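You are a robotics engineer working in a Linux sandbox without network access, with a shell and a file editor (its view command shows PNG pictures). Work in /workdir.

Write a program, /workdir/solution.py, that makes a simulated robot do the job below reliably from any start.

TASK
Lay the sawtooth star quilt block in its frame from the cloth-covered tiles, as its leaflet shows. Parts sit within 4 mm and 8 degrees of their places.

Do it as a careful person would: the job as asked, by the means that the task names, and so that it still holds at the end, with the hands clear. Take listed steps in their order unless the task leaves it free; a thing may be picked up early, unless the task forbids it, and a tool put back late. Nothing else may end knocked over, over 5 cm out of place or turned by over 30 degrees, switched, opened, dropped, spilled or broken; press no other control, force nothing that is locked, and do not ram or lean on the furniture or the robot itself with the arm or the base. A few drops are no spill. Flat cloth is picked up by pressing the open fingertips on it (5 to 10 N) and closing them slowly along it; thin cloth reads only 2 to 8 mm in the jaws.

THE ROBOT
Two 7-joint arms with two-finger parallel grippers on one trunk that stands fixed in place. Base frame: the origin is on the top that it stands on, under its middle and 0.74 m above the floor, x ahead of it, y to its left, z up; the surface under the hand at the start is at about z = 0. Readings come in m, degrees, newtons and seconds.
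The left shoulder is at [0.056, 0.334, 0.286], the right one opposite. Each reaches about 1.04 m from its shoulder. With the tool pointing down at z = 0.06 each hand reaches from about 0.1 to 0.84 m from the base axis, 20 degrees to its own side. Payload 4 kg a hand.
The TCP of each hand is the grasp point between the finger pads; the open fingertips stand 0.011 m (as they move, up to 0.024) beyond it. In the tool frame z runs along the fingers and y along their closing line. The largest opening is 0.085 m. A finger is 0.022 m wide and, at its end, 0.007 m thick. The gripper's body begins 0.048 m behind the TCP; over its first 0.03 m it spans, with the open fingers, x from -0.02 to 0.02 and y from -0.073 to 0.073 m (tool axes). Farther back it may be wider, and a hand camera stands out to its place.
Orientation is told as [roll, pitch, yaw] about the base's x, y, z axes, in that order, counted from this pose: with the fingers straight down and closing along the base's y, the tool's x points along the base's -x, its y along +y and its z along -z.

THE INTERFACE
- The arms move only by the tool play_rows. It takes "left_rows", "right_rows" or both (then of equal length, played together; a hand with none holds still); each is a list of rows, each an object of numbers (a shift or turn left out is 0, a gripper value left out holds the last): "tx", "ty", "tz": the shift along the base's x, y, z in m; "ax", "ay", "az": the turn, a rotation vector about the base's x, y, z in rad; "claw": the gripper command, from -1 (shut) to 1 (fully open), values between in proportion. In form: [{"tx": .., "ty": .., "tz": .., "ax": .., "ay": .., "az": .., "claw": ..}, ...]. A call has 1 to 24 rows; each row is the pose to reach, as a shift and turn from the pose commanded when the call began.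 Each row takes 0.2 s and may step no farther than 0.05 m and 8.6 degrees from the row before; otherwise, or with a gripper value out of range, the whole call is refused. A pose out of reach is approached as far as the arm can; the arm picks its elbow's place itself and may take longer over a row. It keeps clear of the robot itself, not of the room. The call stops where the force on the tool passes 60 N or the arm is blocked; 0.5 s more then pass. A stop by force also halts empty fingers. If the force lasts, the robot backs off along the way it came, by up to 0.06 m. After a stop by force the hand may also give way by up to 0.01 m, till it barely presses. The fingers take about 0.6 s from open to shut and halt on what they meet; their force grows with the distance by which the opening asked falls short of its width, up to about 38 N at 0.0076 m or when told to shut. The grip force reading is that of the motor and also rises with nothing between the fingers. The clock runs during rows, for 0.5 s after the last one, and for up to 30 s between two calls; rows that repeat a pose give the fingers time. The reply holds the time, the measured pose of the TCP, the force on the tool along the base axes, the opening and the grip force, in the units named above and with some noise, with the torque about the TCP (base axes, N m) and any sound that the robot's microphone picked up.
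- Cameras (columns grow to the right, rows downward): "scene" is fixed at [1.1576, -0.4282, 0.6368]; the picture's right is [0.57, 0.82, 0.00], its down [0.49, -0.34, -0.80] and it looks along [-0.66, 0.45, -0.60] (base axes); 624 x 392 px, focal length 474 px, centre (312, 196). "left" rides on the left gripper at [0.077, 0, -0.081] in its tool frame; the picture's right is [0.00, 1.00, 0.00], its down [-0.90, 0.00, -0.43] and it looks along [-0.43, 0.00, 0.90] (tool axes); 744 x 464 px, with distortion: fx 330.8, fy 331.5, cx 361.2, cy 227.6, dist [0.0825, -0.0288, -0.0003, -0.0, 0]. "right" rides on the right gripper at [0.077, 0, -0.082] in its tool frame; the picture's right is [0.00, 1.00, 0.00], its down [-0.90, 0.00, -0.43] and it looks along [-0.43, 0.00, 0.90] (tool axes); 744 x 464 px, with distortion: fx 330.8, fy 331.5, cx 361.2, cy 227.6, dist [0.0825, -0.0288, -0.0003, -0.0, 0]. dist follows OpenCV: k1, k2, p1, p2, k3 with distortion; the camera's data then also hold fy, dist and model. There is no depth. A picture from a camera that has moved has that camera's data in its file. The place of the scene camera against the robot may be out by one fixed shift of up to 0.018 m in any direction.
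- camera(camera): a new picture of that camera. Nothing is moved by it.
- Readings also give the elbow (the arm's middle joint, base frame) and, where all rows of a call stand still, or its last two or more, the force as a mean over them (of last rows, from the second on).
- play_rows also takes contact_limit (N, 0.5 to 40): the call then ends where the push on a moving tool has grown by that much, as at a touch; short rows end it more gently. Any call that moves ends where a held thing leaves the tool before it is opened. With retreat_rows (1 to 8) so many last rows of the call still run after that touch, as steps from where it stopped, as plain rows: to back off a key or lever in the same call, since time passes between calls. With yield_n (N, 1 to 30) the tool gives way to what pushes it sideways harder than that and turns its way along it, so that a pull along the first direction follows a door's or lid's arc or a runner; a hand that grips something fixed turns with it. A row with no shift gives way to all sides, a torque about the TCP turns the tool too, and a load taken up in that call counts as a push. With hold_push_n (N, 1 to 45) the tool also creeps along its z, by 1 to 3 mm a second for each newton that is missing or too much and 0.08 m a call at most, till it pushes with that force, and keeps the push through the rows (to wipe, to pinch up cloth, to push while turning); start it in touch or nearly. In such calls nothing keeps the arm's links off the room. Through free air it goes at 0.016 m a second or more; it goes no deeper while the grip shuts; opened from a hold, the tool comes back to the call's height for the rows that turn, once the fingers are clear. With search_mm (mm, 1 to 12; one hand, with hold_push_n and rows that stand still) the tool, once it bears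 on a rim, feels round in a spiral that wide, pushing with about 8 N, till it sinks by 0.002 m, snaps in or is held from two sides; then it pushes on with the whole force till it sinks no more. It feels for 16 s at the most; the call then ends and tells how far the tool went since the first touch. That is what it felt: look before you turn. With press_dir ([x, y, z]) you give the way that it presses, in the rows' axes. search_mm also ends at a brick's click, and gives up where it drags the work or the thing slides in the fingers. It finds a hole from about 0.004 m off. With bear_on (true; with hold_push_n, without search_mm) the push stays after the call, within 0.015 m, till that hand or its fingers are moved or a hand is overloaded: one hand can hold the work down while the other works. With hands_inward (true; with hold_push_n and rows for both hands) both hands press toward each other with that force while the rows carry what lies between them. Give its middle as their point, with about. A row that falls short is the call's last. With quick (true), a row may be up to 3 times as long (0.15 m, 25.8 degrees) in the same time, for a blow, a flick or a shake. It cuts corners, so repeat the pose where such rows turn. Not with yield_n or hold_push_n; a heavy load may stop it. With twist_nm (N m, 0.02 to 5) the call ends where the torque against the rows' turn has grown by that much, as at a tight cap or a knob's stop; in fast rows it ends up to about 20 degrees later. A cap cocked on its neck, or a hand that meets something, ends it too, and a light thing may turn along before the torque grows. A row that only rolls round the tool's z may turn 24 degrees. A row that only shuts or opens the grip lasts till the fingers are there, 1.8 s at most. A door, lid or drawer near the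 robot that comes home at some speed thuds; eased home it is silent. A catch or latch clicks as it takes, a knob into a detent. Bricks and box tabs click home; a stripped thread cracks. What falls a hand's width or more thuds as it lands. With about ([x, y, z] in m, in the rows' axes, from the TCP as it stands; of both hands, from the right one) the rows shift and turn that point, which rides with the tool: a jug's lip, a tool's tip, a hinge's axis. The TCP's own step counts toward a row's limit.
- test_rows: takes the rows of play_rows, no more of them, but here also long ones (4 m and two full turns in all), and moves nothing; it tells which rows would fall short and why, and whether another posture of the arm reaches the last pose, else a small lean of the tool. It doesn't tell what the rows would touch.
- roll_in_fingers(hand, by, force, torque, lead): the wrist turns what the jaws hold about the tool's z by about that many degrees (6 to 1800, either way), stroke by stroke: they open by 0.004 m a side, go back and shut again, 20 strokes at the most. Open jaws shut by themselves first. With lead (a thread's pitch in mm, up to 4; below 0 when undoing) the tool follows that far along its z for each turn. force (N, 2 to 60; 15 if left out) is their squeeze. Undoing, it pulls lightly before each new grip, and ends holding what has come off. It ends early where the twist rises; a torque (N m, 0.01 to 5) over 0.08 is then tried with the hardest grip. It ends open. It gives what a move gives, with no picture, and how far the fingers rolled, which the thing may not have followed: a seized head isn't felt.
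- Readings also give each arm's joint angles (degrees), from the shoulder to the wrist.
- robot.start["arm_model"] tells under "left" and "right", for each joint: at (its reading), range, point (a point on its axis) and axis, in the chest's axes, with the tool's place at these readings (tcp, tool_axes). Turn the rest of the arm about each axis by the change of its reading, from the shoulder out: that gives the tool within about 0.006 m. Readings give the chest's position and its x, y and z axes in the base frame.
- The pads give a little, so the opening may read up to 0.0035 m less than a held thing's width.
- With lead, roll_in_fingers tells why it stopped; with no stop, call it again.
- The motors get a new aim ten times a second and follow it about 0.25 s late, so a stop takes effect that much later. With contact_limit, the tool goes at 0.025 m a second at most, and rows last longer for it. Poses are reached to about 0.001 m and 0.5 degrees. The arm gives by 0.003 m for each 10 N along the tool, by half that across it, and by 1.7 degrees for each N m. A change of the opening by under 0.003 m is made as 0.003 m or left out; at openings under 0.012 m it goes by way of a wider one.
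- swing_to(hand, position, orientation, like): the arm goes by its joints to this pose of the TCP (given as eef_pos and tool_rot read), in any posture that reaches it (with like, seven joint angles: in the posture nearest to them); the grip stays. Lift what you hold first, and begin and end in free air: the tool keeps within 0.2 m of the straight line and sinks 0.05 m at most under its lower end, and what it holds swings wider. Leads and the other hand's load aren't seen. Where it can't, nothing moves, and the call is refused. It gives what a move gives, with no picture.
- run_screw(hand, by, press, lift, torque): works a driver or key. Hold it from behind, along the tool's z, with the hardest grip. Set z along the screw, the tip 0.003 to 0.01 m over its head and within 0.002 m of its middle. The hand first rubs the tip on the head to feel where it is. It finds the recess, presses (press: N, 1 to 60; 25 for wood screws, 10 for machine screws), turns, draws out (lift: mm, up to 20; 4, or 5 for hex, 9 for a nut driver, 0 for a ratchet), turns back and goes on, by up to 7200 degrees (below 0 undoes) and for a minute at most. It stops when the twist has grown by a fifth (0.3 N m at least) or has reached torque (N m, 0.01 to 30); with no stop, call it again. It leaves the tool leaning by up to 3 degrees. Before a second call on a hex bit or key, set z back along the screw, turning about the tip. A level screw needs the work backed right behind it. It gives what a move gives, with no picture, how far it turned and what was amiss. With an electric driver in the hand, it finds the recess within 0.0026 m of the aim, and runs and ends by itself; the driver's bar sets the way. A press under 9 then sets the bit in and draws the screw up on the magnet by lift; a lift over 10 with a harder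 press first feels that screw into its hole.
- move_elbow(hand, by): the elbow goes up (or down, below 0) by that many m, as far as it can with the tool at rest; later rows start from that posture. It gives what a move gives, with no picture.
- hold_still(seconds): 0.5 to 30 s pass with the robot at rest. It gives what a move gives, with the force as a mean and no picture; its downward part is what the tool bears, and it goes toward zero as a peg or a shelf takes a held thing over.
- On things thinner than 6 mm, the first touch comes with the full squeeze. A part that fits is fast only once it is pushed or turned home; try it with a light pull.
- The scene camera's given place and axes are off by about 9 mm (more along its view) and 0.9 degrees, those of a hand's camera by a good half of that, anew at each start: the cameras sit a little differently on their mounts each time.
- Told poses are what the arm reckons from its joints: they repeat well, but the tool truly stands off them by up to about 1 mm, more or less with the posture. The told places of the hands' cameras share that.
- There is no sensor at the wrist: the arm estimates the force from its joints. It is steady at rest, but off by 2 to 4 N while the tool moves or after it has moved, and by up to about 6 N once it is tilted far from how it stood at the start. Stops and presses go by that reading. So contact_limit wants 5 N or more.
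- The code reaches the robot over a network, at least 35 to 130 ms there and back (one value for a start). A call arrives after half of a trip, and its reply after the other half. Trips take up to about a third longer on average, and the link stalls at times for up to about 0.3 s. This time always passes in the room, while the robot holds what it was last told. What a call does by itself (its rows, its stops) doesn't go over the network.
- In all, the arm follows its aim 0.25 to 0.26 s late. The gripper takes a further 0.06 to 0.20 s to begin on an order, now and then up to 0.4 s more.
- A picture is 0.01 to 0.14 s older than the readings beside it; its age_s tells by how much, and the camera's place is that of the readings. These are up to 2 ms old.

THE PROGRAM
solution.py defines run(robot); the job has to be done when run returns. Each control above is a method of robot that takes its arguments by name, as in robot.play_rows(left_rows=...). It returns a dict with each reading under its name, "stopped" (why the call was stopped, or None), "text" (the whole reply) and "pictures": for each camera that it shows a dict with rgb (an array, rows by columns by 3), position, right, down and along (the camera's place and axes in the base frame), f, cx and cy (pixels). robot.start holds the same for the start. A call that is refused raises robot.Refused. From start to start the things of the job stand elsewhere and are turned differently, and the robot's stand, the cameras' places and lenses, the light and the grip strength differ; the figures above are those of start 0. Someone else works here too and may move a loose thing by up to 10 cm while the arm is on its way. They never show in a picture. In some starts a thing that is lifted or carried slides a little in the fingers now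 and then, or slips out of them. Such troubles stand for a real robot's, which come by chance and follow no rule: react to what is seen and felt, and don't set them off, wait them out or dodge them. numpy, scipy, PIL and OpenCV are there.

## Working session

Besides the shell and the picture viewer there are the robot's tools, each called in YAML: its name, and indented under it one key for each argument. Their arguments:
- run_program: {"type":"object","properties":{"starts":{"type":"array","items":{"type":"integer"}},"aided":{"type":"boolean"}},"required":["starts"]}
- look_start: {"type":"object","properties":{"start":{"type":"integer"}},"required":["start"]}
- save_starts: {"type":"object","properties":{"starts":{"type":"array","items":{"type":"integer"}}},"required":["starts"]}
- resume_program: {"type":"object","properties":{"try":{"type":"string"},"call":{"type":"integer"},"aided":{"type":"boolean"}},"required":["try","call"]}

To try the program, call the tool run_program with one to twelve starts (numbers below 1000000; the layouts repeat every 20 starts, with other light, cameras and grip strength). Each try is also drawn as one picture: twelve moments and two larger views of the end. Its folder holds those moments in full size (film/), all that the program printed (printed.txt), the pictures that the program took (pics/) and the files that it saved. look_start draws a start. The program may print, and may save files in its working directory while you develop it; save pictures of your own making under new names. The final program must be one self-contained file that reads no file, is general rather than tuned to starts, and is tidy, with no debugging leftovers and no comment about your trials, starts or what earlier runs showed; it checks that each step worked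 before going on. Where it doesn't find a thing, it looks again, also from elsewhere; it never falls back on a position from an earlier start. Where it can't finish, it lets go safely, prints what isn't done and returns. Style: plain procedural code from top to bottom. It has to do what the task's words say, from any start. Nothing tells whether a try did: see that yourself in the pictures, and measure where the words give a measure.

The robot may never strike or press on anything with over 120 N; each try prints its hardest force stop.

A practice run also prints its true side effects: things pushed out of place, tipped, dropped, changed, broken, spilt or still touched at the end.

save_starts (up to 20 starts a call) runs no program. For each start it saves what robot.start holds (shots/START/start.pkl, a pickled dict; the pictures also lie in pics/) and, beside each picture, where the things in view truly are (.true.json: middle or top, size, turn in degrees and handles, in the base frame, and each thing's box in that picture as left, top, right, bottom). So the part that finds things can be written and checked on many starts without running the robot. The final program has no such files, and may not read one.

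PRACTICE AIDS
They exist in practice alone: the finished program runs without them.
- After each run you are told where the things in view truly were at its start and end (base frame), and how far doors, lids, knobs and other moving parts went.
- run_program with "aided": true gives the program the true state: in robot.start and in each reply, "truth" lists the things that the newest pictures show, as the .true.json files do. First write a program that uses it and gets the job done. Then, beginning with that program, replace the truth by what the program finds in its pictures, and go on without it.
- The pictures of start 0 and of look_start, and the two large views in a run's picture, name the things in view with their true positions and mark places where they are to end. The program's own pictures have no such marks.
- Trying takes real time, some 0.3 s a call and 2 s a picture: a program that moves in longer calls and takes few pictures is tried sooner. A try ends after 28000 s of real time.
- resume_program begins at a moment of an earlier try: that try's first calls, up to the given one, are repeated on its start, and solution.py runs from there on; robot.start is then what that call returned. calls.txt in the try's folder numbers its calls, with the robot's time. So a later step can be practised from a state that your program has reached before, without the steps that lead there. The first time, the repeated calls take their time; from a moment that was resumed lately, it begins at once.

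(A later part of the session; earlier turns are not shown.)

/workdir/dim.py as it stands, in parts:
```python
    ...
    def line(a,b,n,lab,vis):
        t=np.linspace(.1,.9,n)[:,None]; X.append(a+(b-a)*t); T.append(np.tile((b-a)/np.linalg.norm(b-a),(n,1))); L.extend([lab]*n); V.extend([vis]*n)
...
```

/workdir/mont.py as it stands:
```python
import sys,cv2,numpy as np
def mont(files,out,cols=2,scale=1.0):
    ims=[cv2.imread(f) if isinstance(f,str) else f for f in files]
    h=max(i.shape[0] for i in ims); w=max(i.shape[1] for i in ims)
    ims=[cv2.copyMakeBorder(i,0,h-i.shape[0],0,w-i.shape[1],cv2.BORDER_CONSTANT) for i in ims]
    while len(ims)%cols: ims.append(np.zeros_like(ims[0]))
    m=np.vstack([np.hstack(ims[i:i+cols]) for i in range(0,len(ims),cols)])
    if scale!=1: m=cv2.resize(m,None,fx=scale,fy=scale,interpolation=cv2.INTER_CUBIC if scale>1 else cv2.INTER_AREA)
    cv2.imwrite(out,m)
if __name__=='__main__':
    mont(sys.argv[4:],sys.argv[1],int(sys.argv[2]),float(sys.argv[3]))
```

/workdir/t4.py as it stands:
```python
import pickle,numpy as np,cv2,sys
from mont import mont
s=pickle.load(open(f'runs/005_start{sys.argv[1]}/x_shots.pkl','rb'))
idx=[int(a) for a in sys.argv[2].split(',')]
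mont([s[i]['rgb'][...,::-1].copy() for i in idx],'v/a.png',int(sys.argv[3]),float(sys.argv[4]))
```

View /workdir/v/a.png

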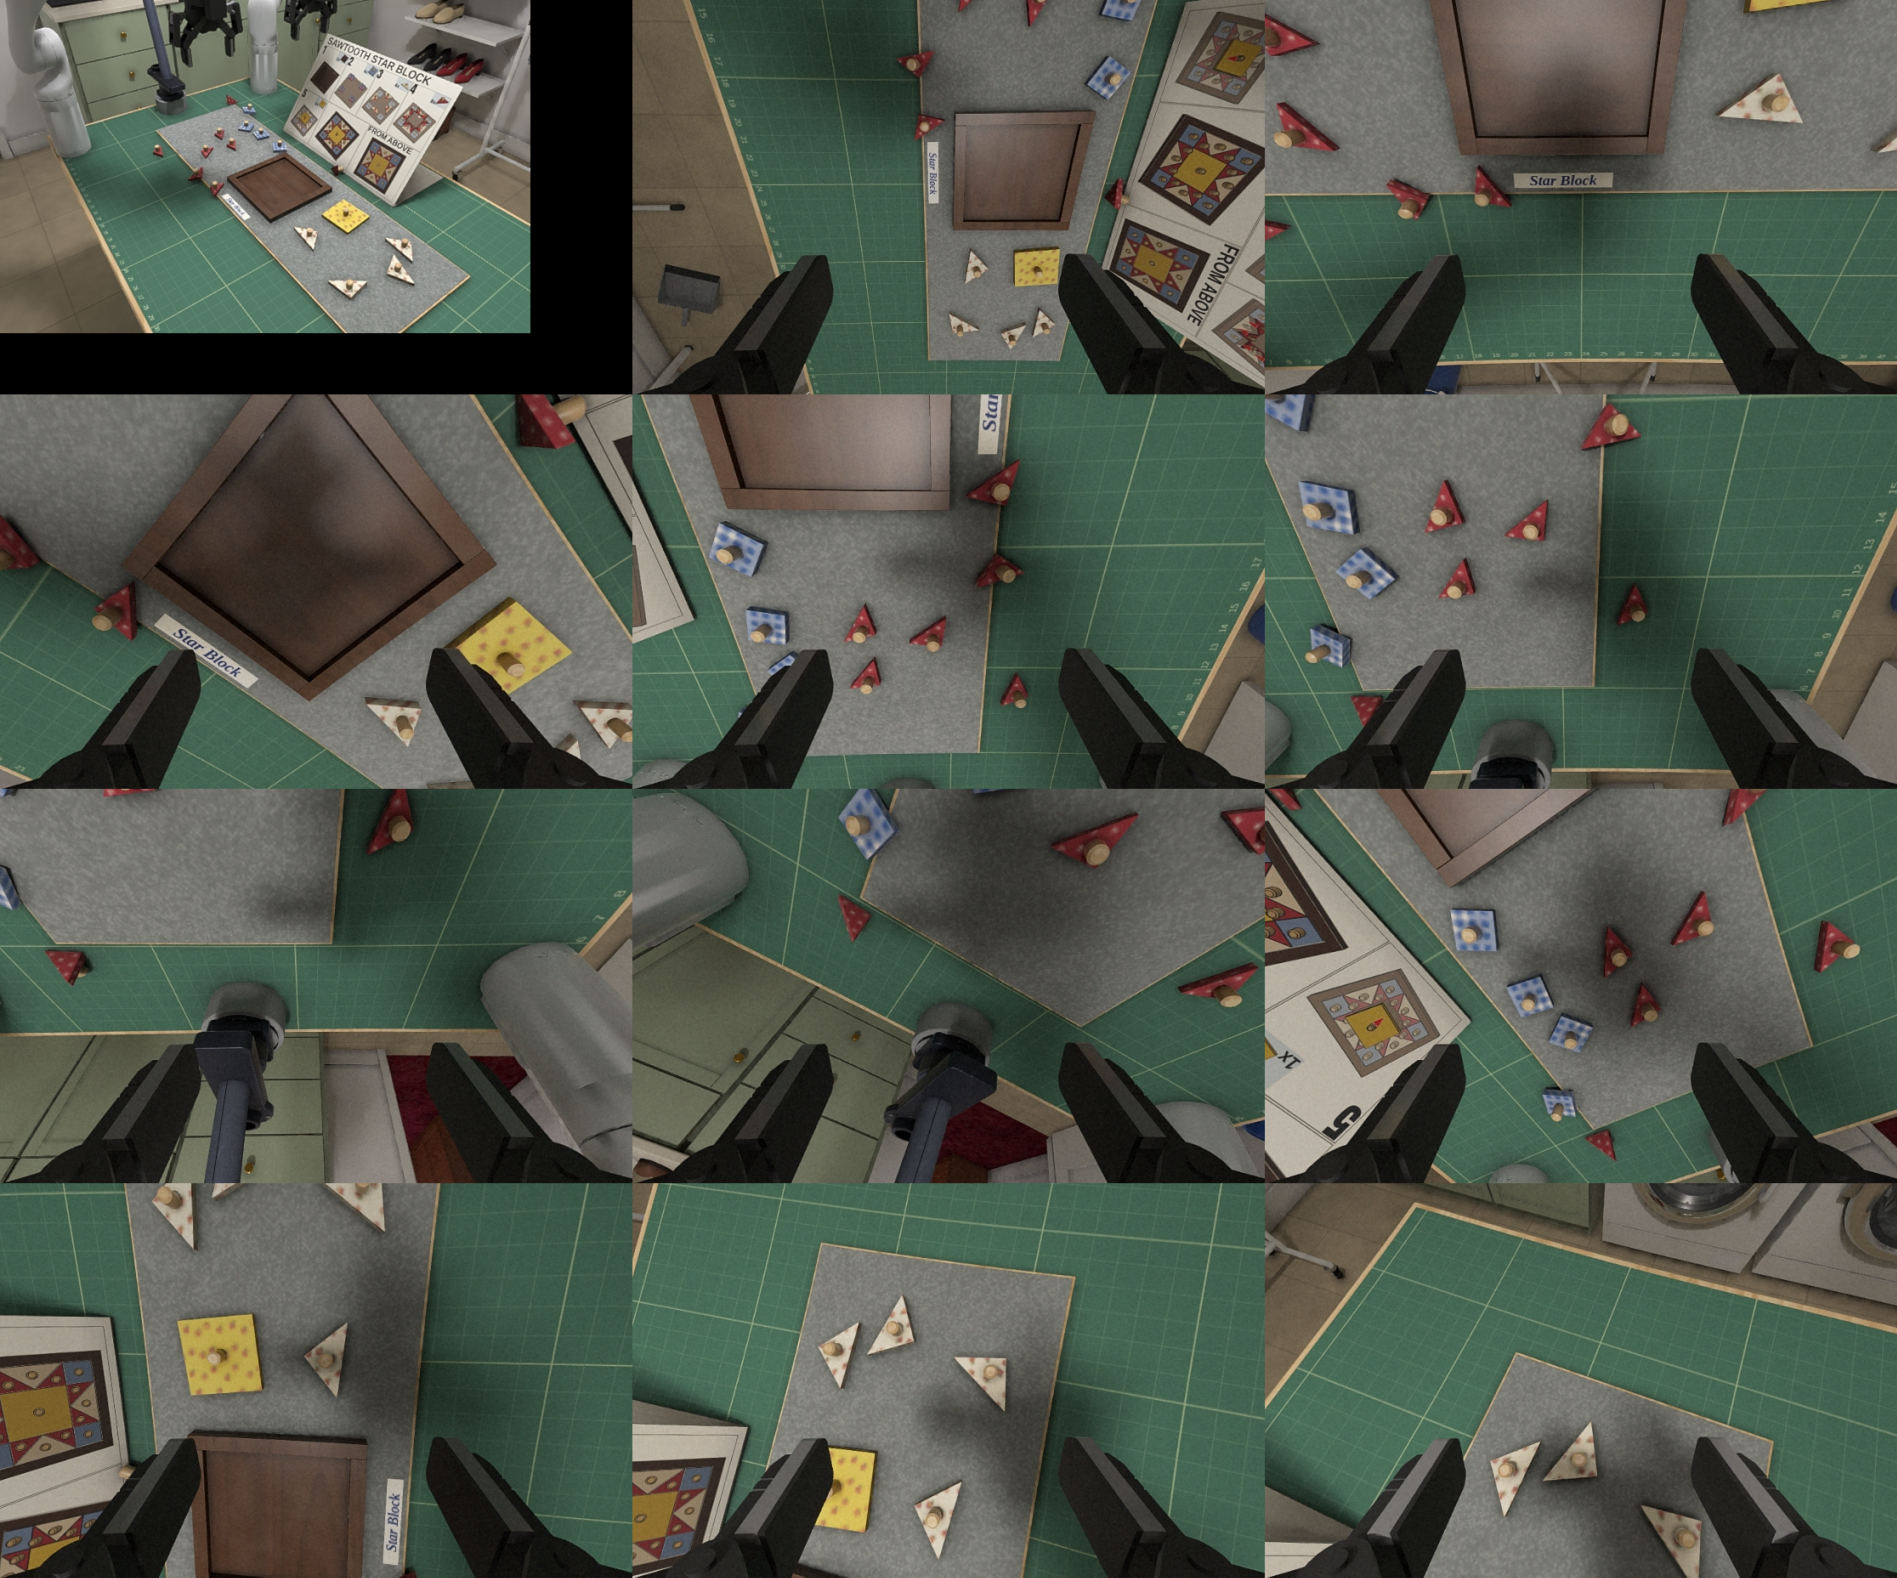

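```bash
cd /workdir && cat > t5.py <<'E'
import pickle,numpy as np,cv2,sys
from mont import mont
out=[]
for st in (0,2,4,11,12,18):
    s=pickle.load(open(f'runs/005_start{st}/x_shots.pkl','rb'))
    L=np.concatenate([np.log(cv2.GaussianBlur(s[i]['rgb'].astype(np.float32),(0,0),1)[:270].reshape(-1,3)+4) for i in (3,4,5,6,7,8,9,13,14)])
    a=L[:,0]-L[:,1]; b=L[:,2]-L[:,1]; g=L[:,1]
    c=np.zeros(2)
    for r in (.25,.15,.08,.05):
        m=(abs(a-c[0])<r)&(abs(b-c[1])<r)&(g>4.2); c=np.array([np.median(a[m]),np.median(b[m])])
    g0=np.percentile(g[m],60); print(st,c,np.exp(g0),a[m].std(),b[m].std())
    a-=c[0]; b-=c[1]
    W=600; x=np.clip((a+.7)/2.1*W,0,W-1).astype(int); y=np.clip((.7-b)/2.1*W,0,W-1).astype(int)
    n=np.zeros((W,W)); np.add.at(n,(y,x),1); col=np.zeros((W,W,3)); np.add.at(col,(y,x),np.exp(L))
    im=np.where(n[...,None]>2,col/np.maximum(n,1)[...,None]*np.clip(np.log(n+1)/4,.4,1.4)[...,None],255*(n[...,None]*0+0))
    im=np.clip(im[...,::-1],0,255).astype(np.uint8).copy()
    for v in np.arange(-1.2,1.3,.2):
        cv2.line(im,(int((v+.7)/2.1*W),0),(int((v+.7)/2.1*W),8),(255,255,255)); cv2.putText(im,f'{v:.1f}',(int((v+.7)/2.1*W)-10,20),0,.35,(255,255,255))
        cv2.putText(im,f'{v:.1f}',(0,int((.7-v)/2.1*W)+3),0,.35,(255,255,255))
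    out.append(im)
mont(out,'v/a.png',3)
s0=pickle.load(open(f'runs/005_start0/x_shots.pkl','rb')); s1=pickle.load(open(f'runs/005_start18/x_shots.pkl','rb'))
up=lambda im,x,y,w,k:cv2.resize(im[y:y+w,x:x+int(w*1.3),::-1],None,fx=k,fy=k,interpolation=cv2.INTER_CUBIC)
mont([up(s0[0]['rgb'],310,20,225,2),up(s0[4]['rgb'],540,0,150,3),up(s0[1]['rgb'],500,170,112,4),s1[12]['rgb'][:450,:585,::-1],s1[4]['rgb'][:450,159:,::-1],s1[2]['rgb'][:450,100:685,::-1]],'v/b.png',3)
E
python t5.py
```

```text
0 [ 0.00019932 -0.05748034] 122.289734 0.012872606 0.013157124
2 [ 0.04724169 -0.15586185] 153.43837 0.013191289 0.014758624
4 [ 0.02312422 -0.08726311] 198.09161 0.008062554 0.01199578
11 [ 0.04275084 -0.11606216] 186.79753 0.009696406 0.0131265465
12 [-0.00070953 -0.0572257 ] 160.03517 0.011301239 0.012334505
18 [ 0.00534391 -0.05868578] 151.3358 0.010632491 0.012843899
```

View /workdir/v/a.png

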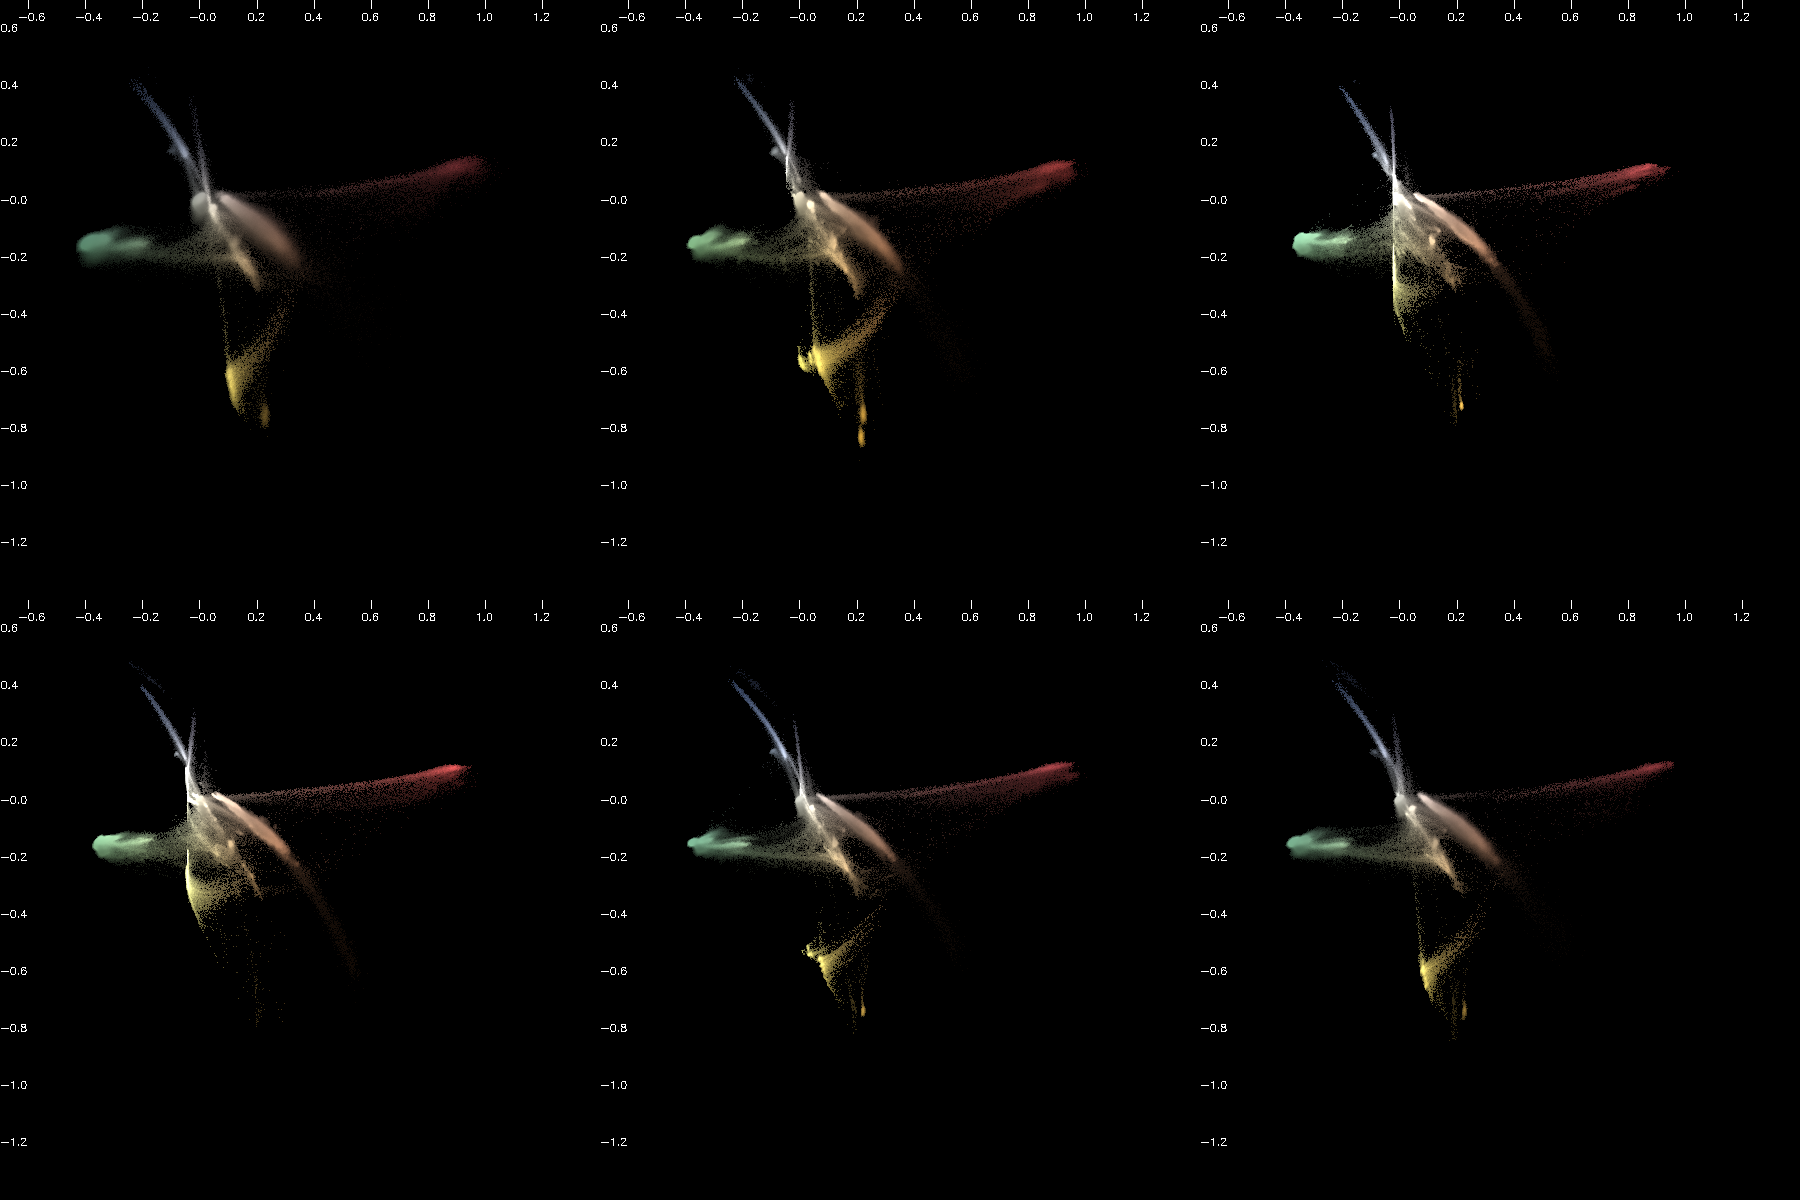

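View /workdir/v/b.png

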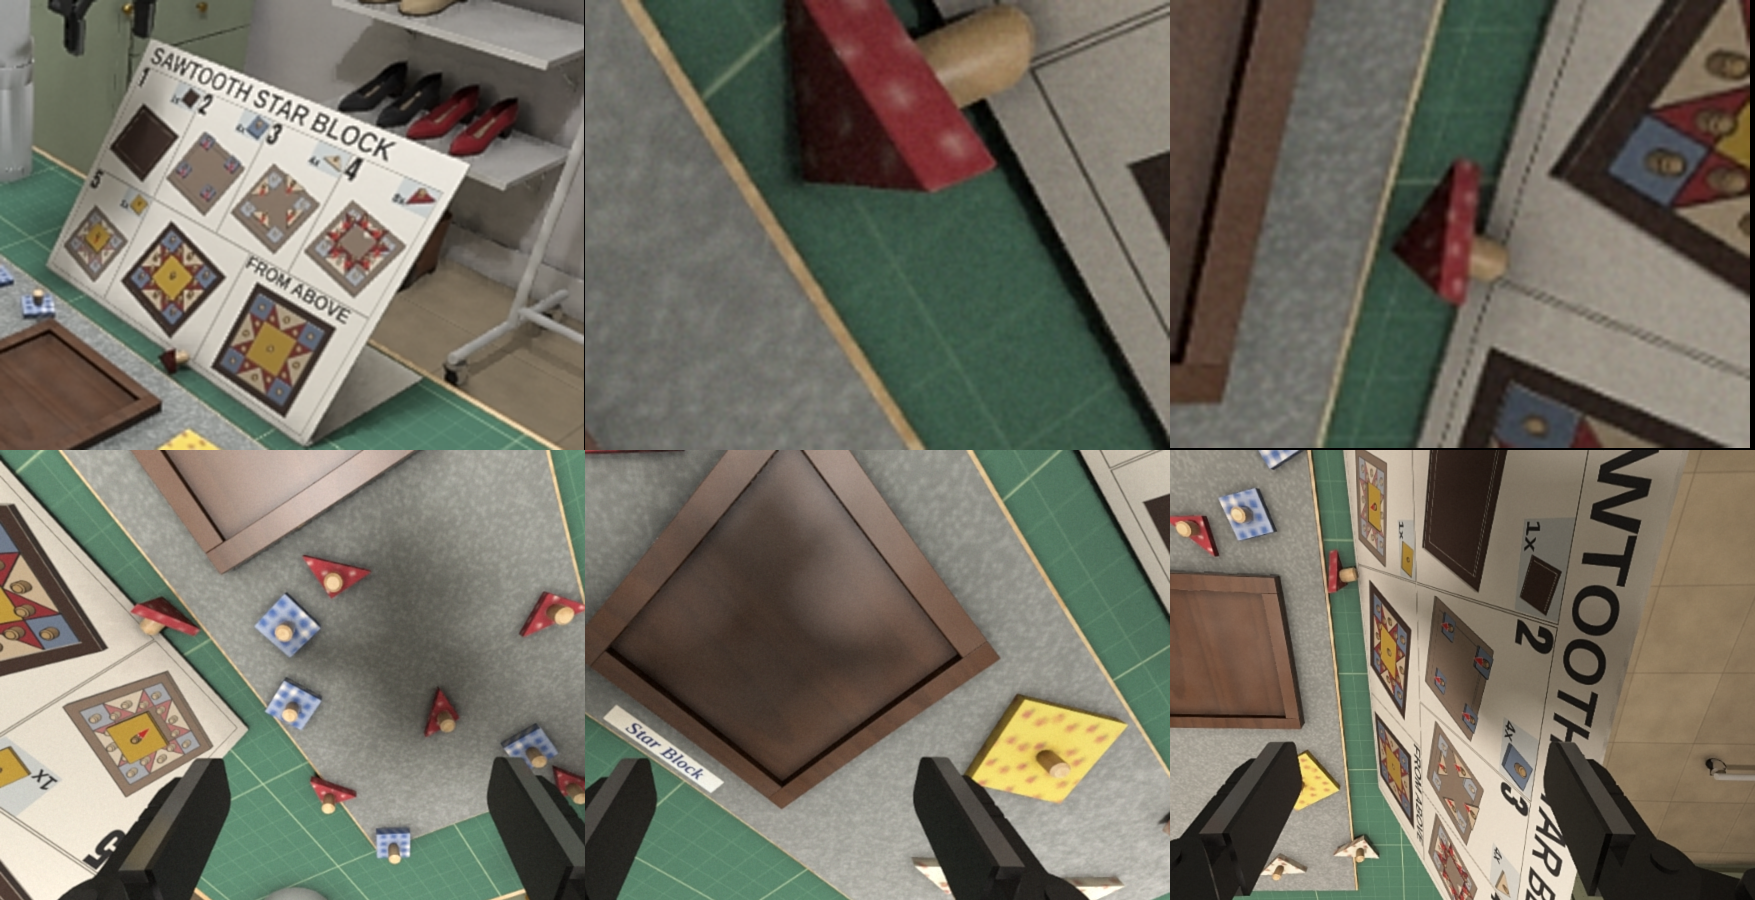

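```bash
cd /workdir && python t4.py 4 4,6,8,9,13,14 3 0.9
```

```text
(no output)
```

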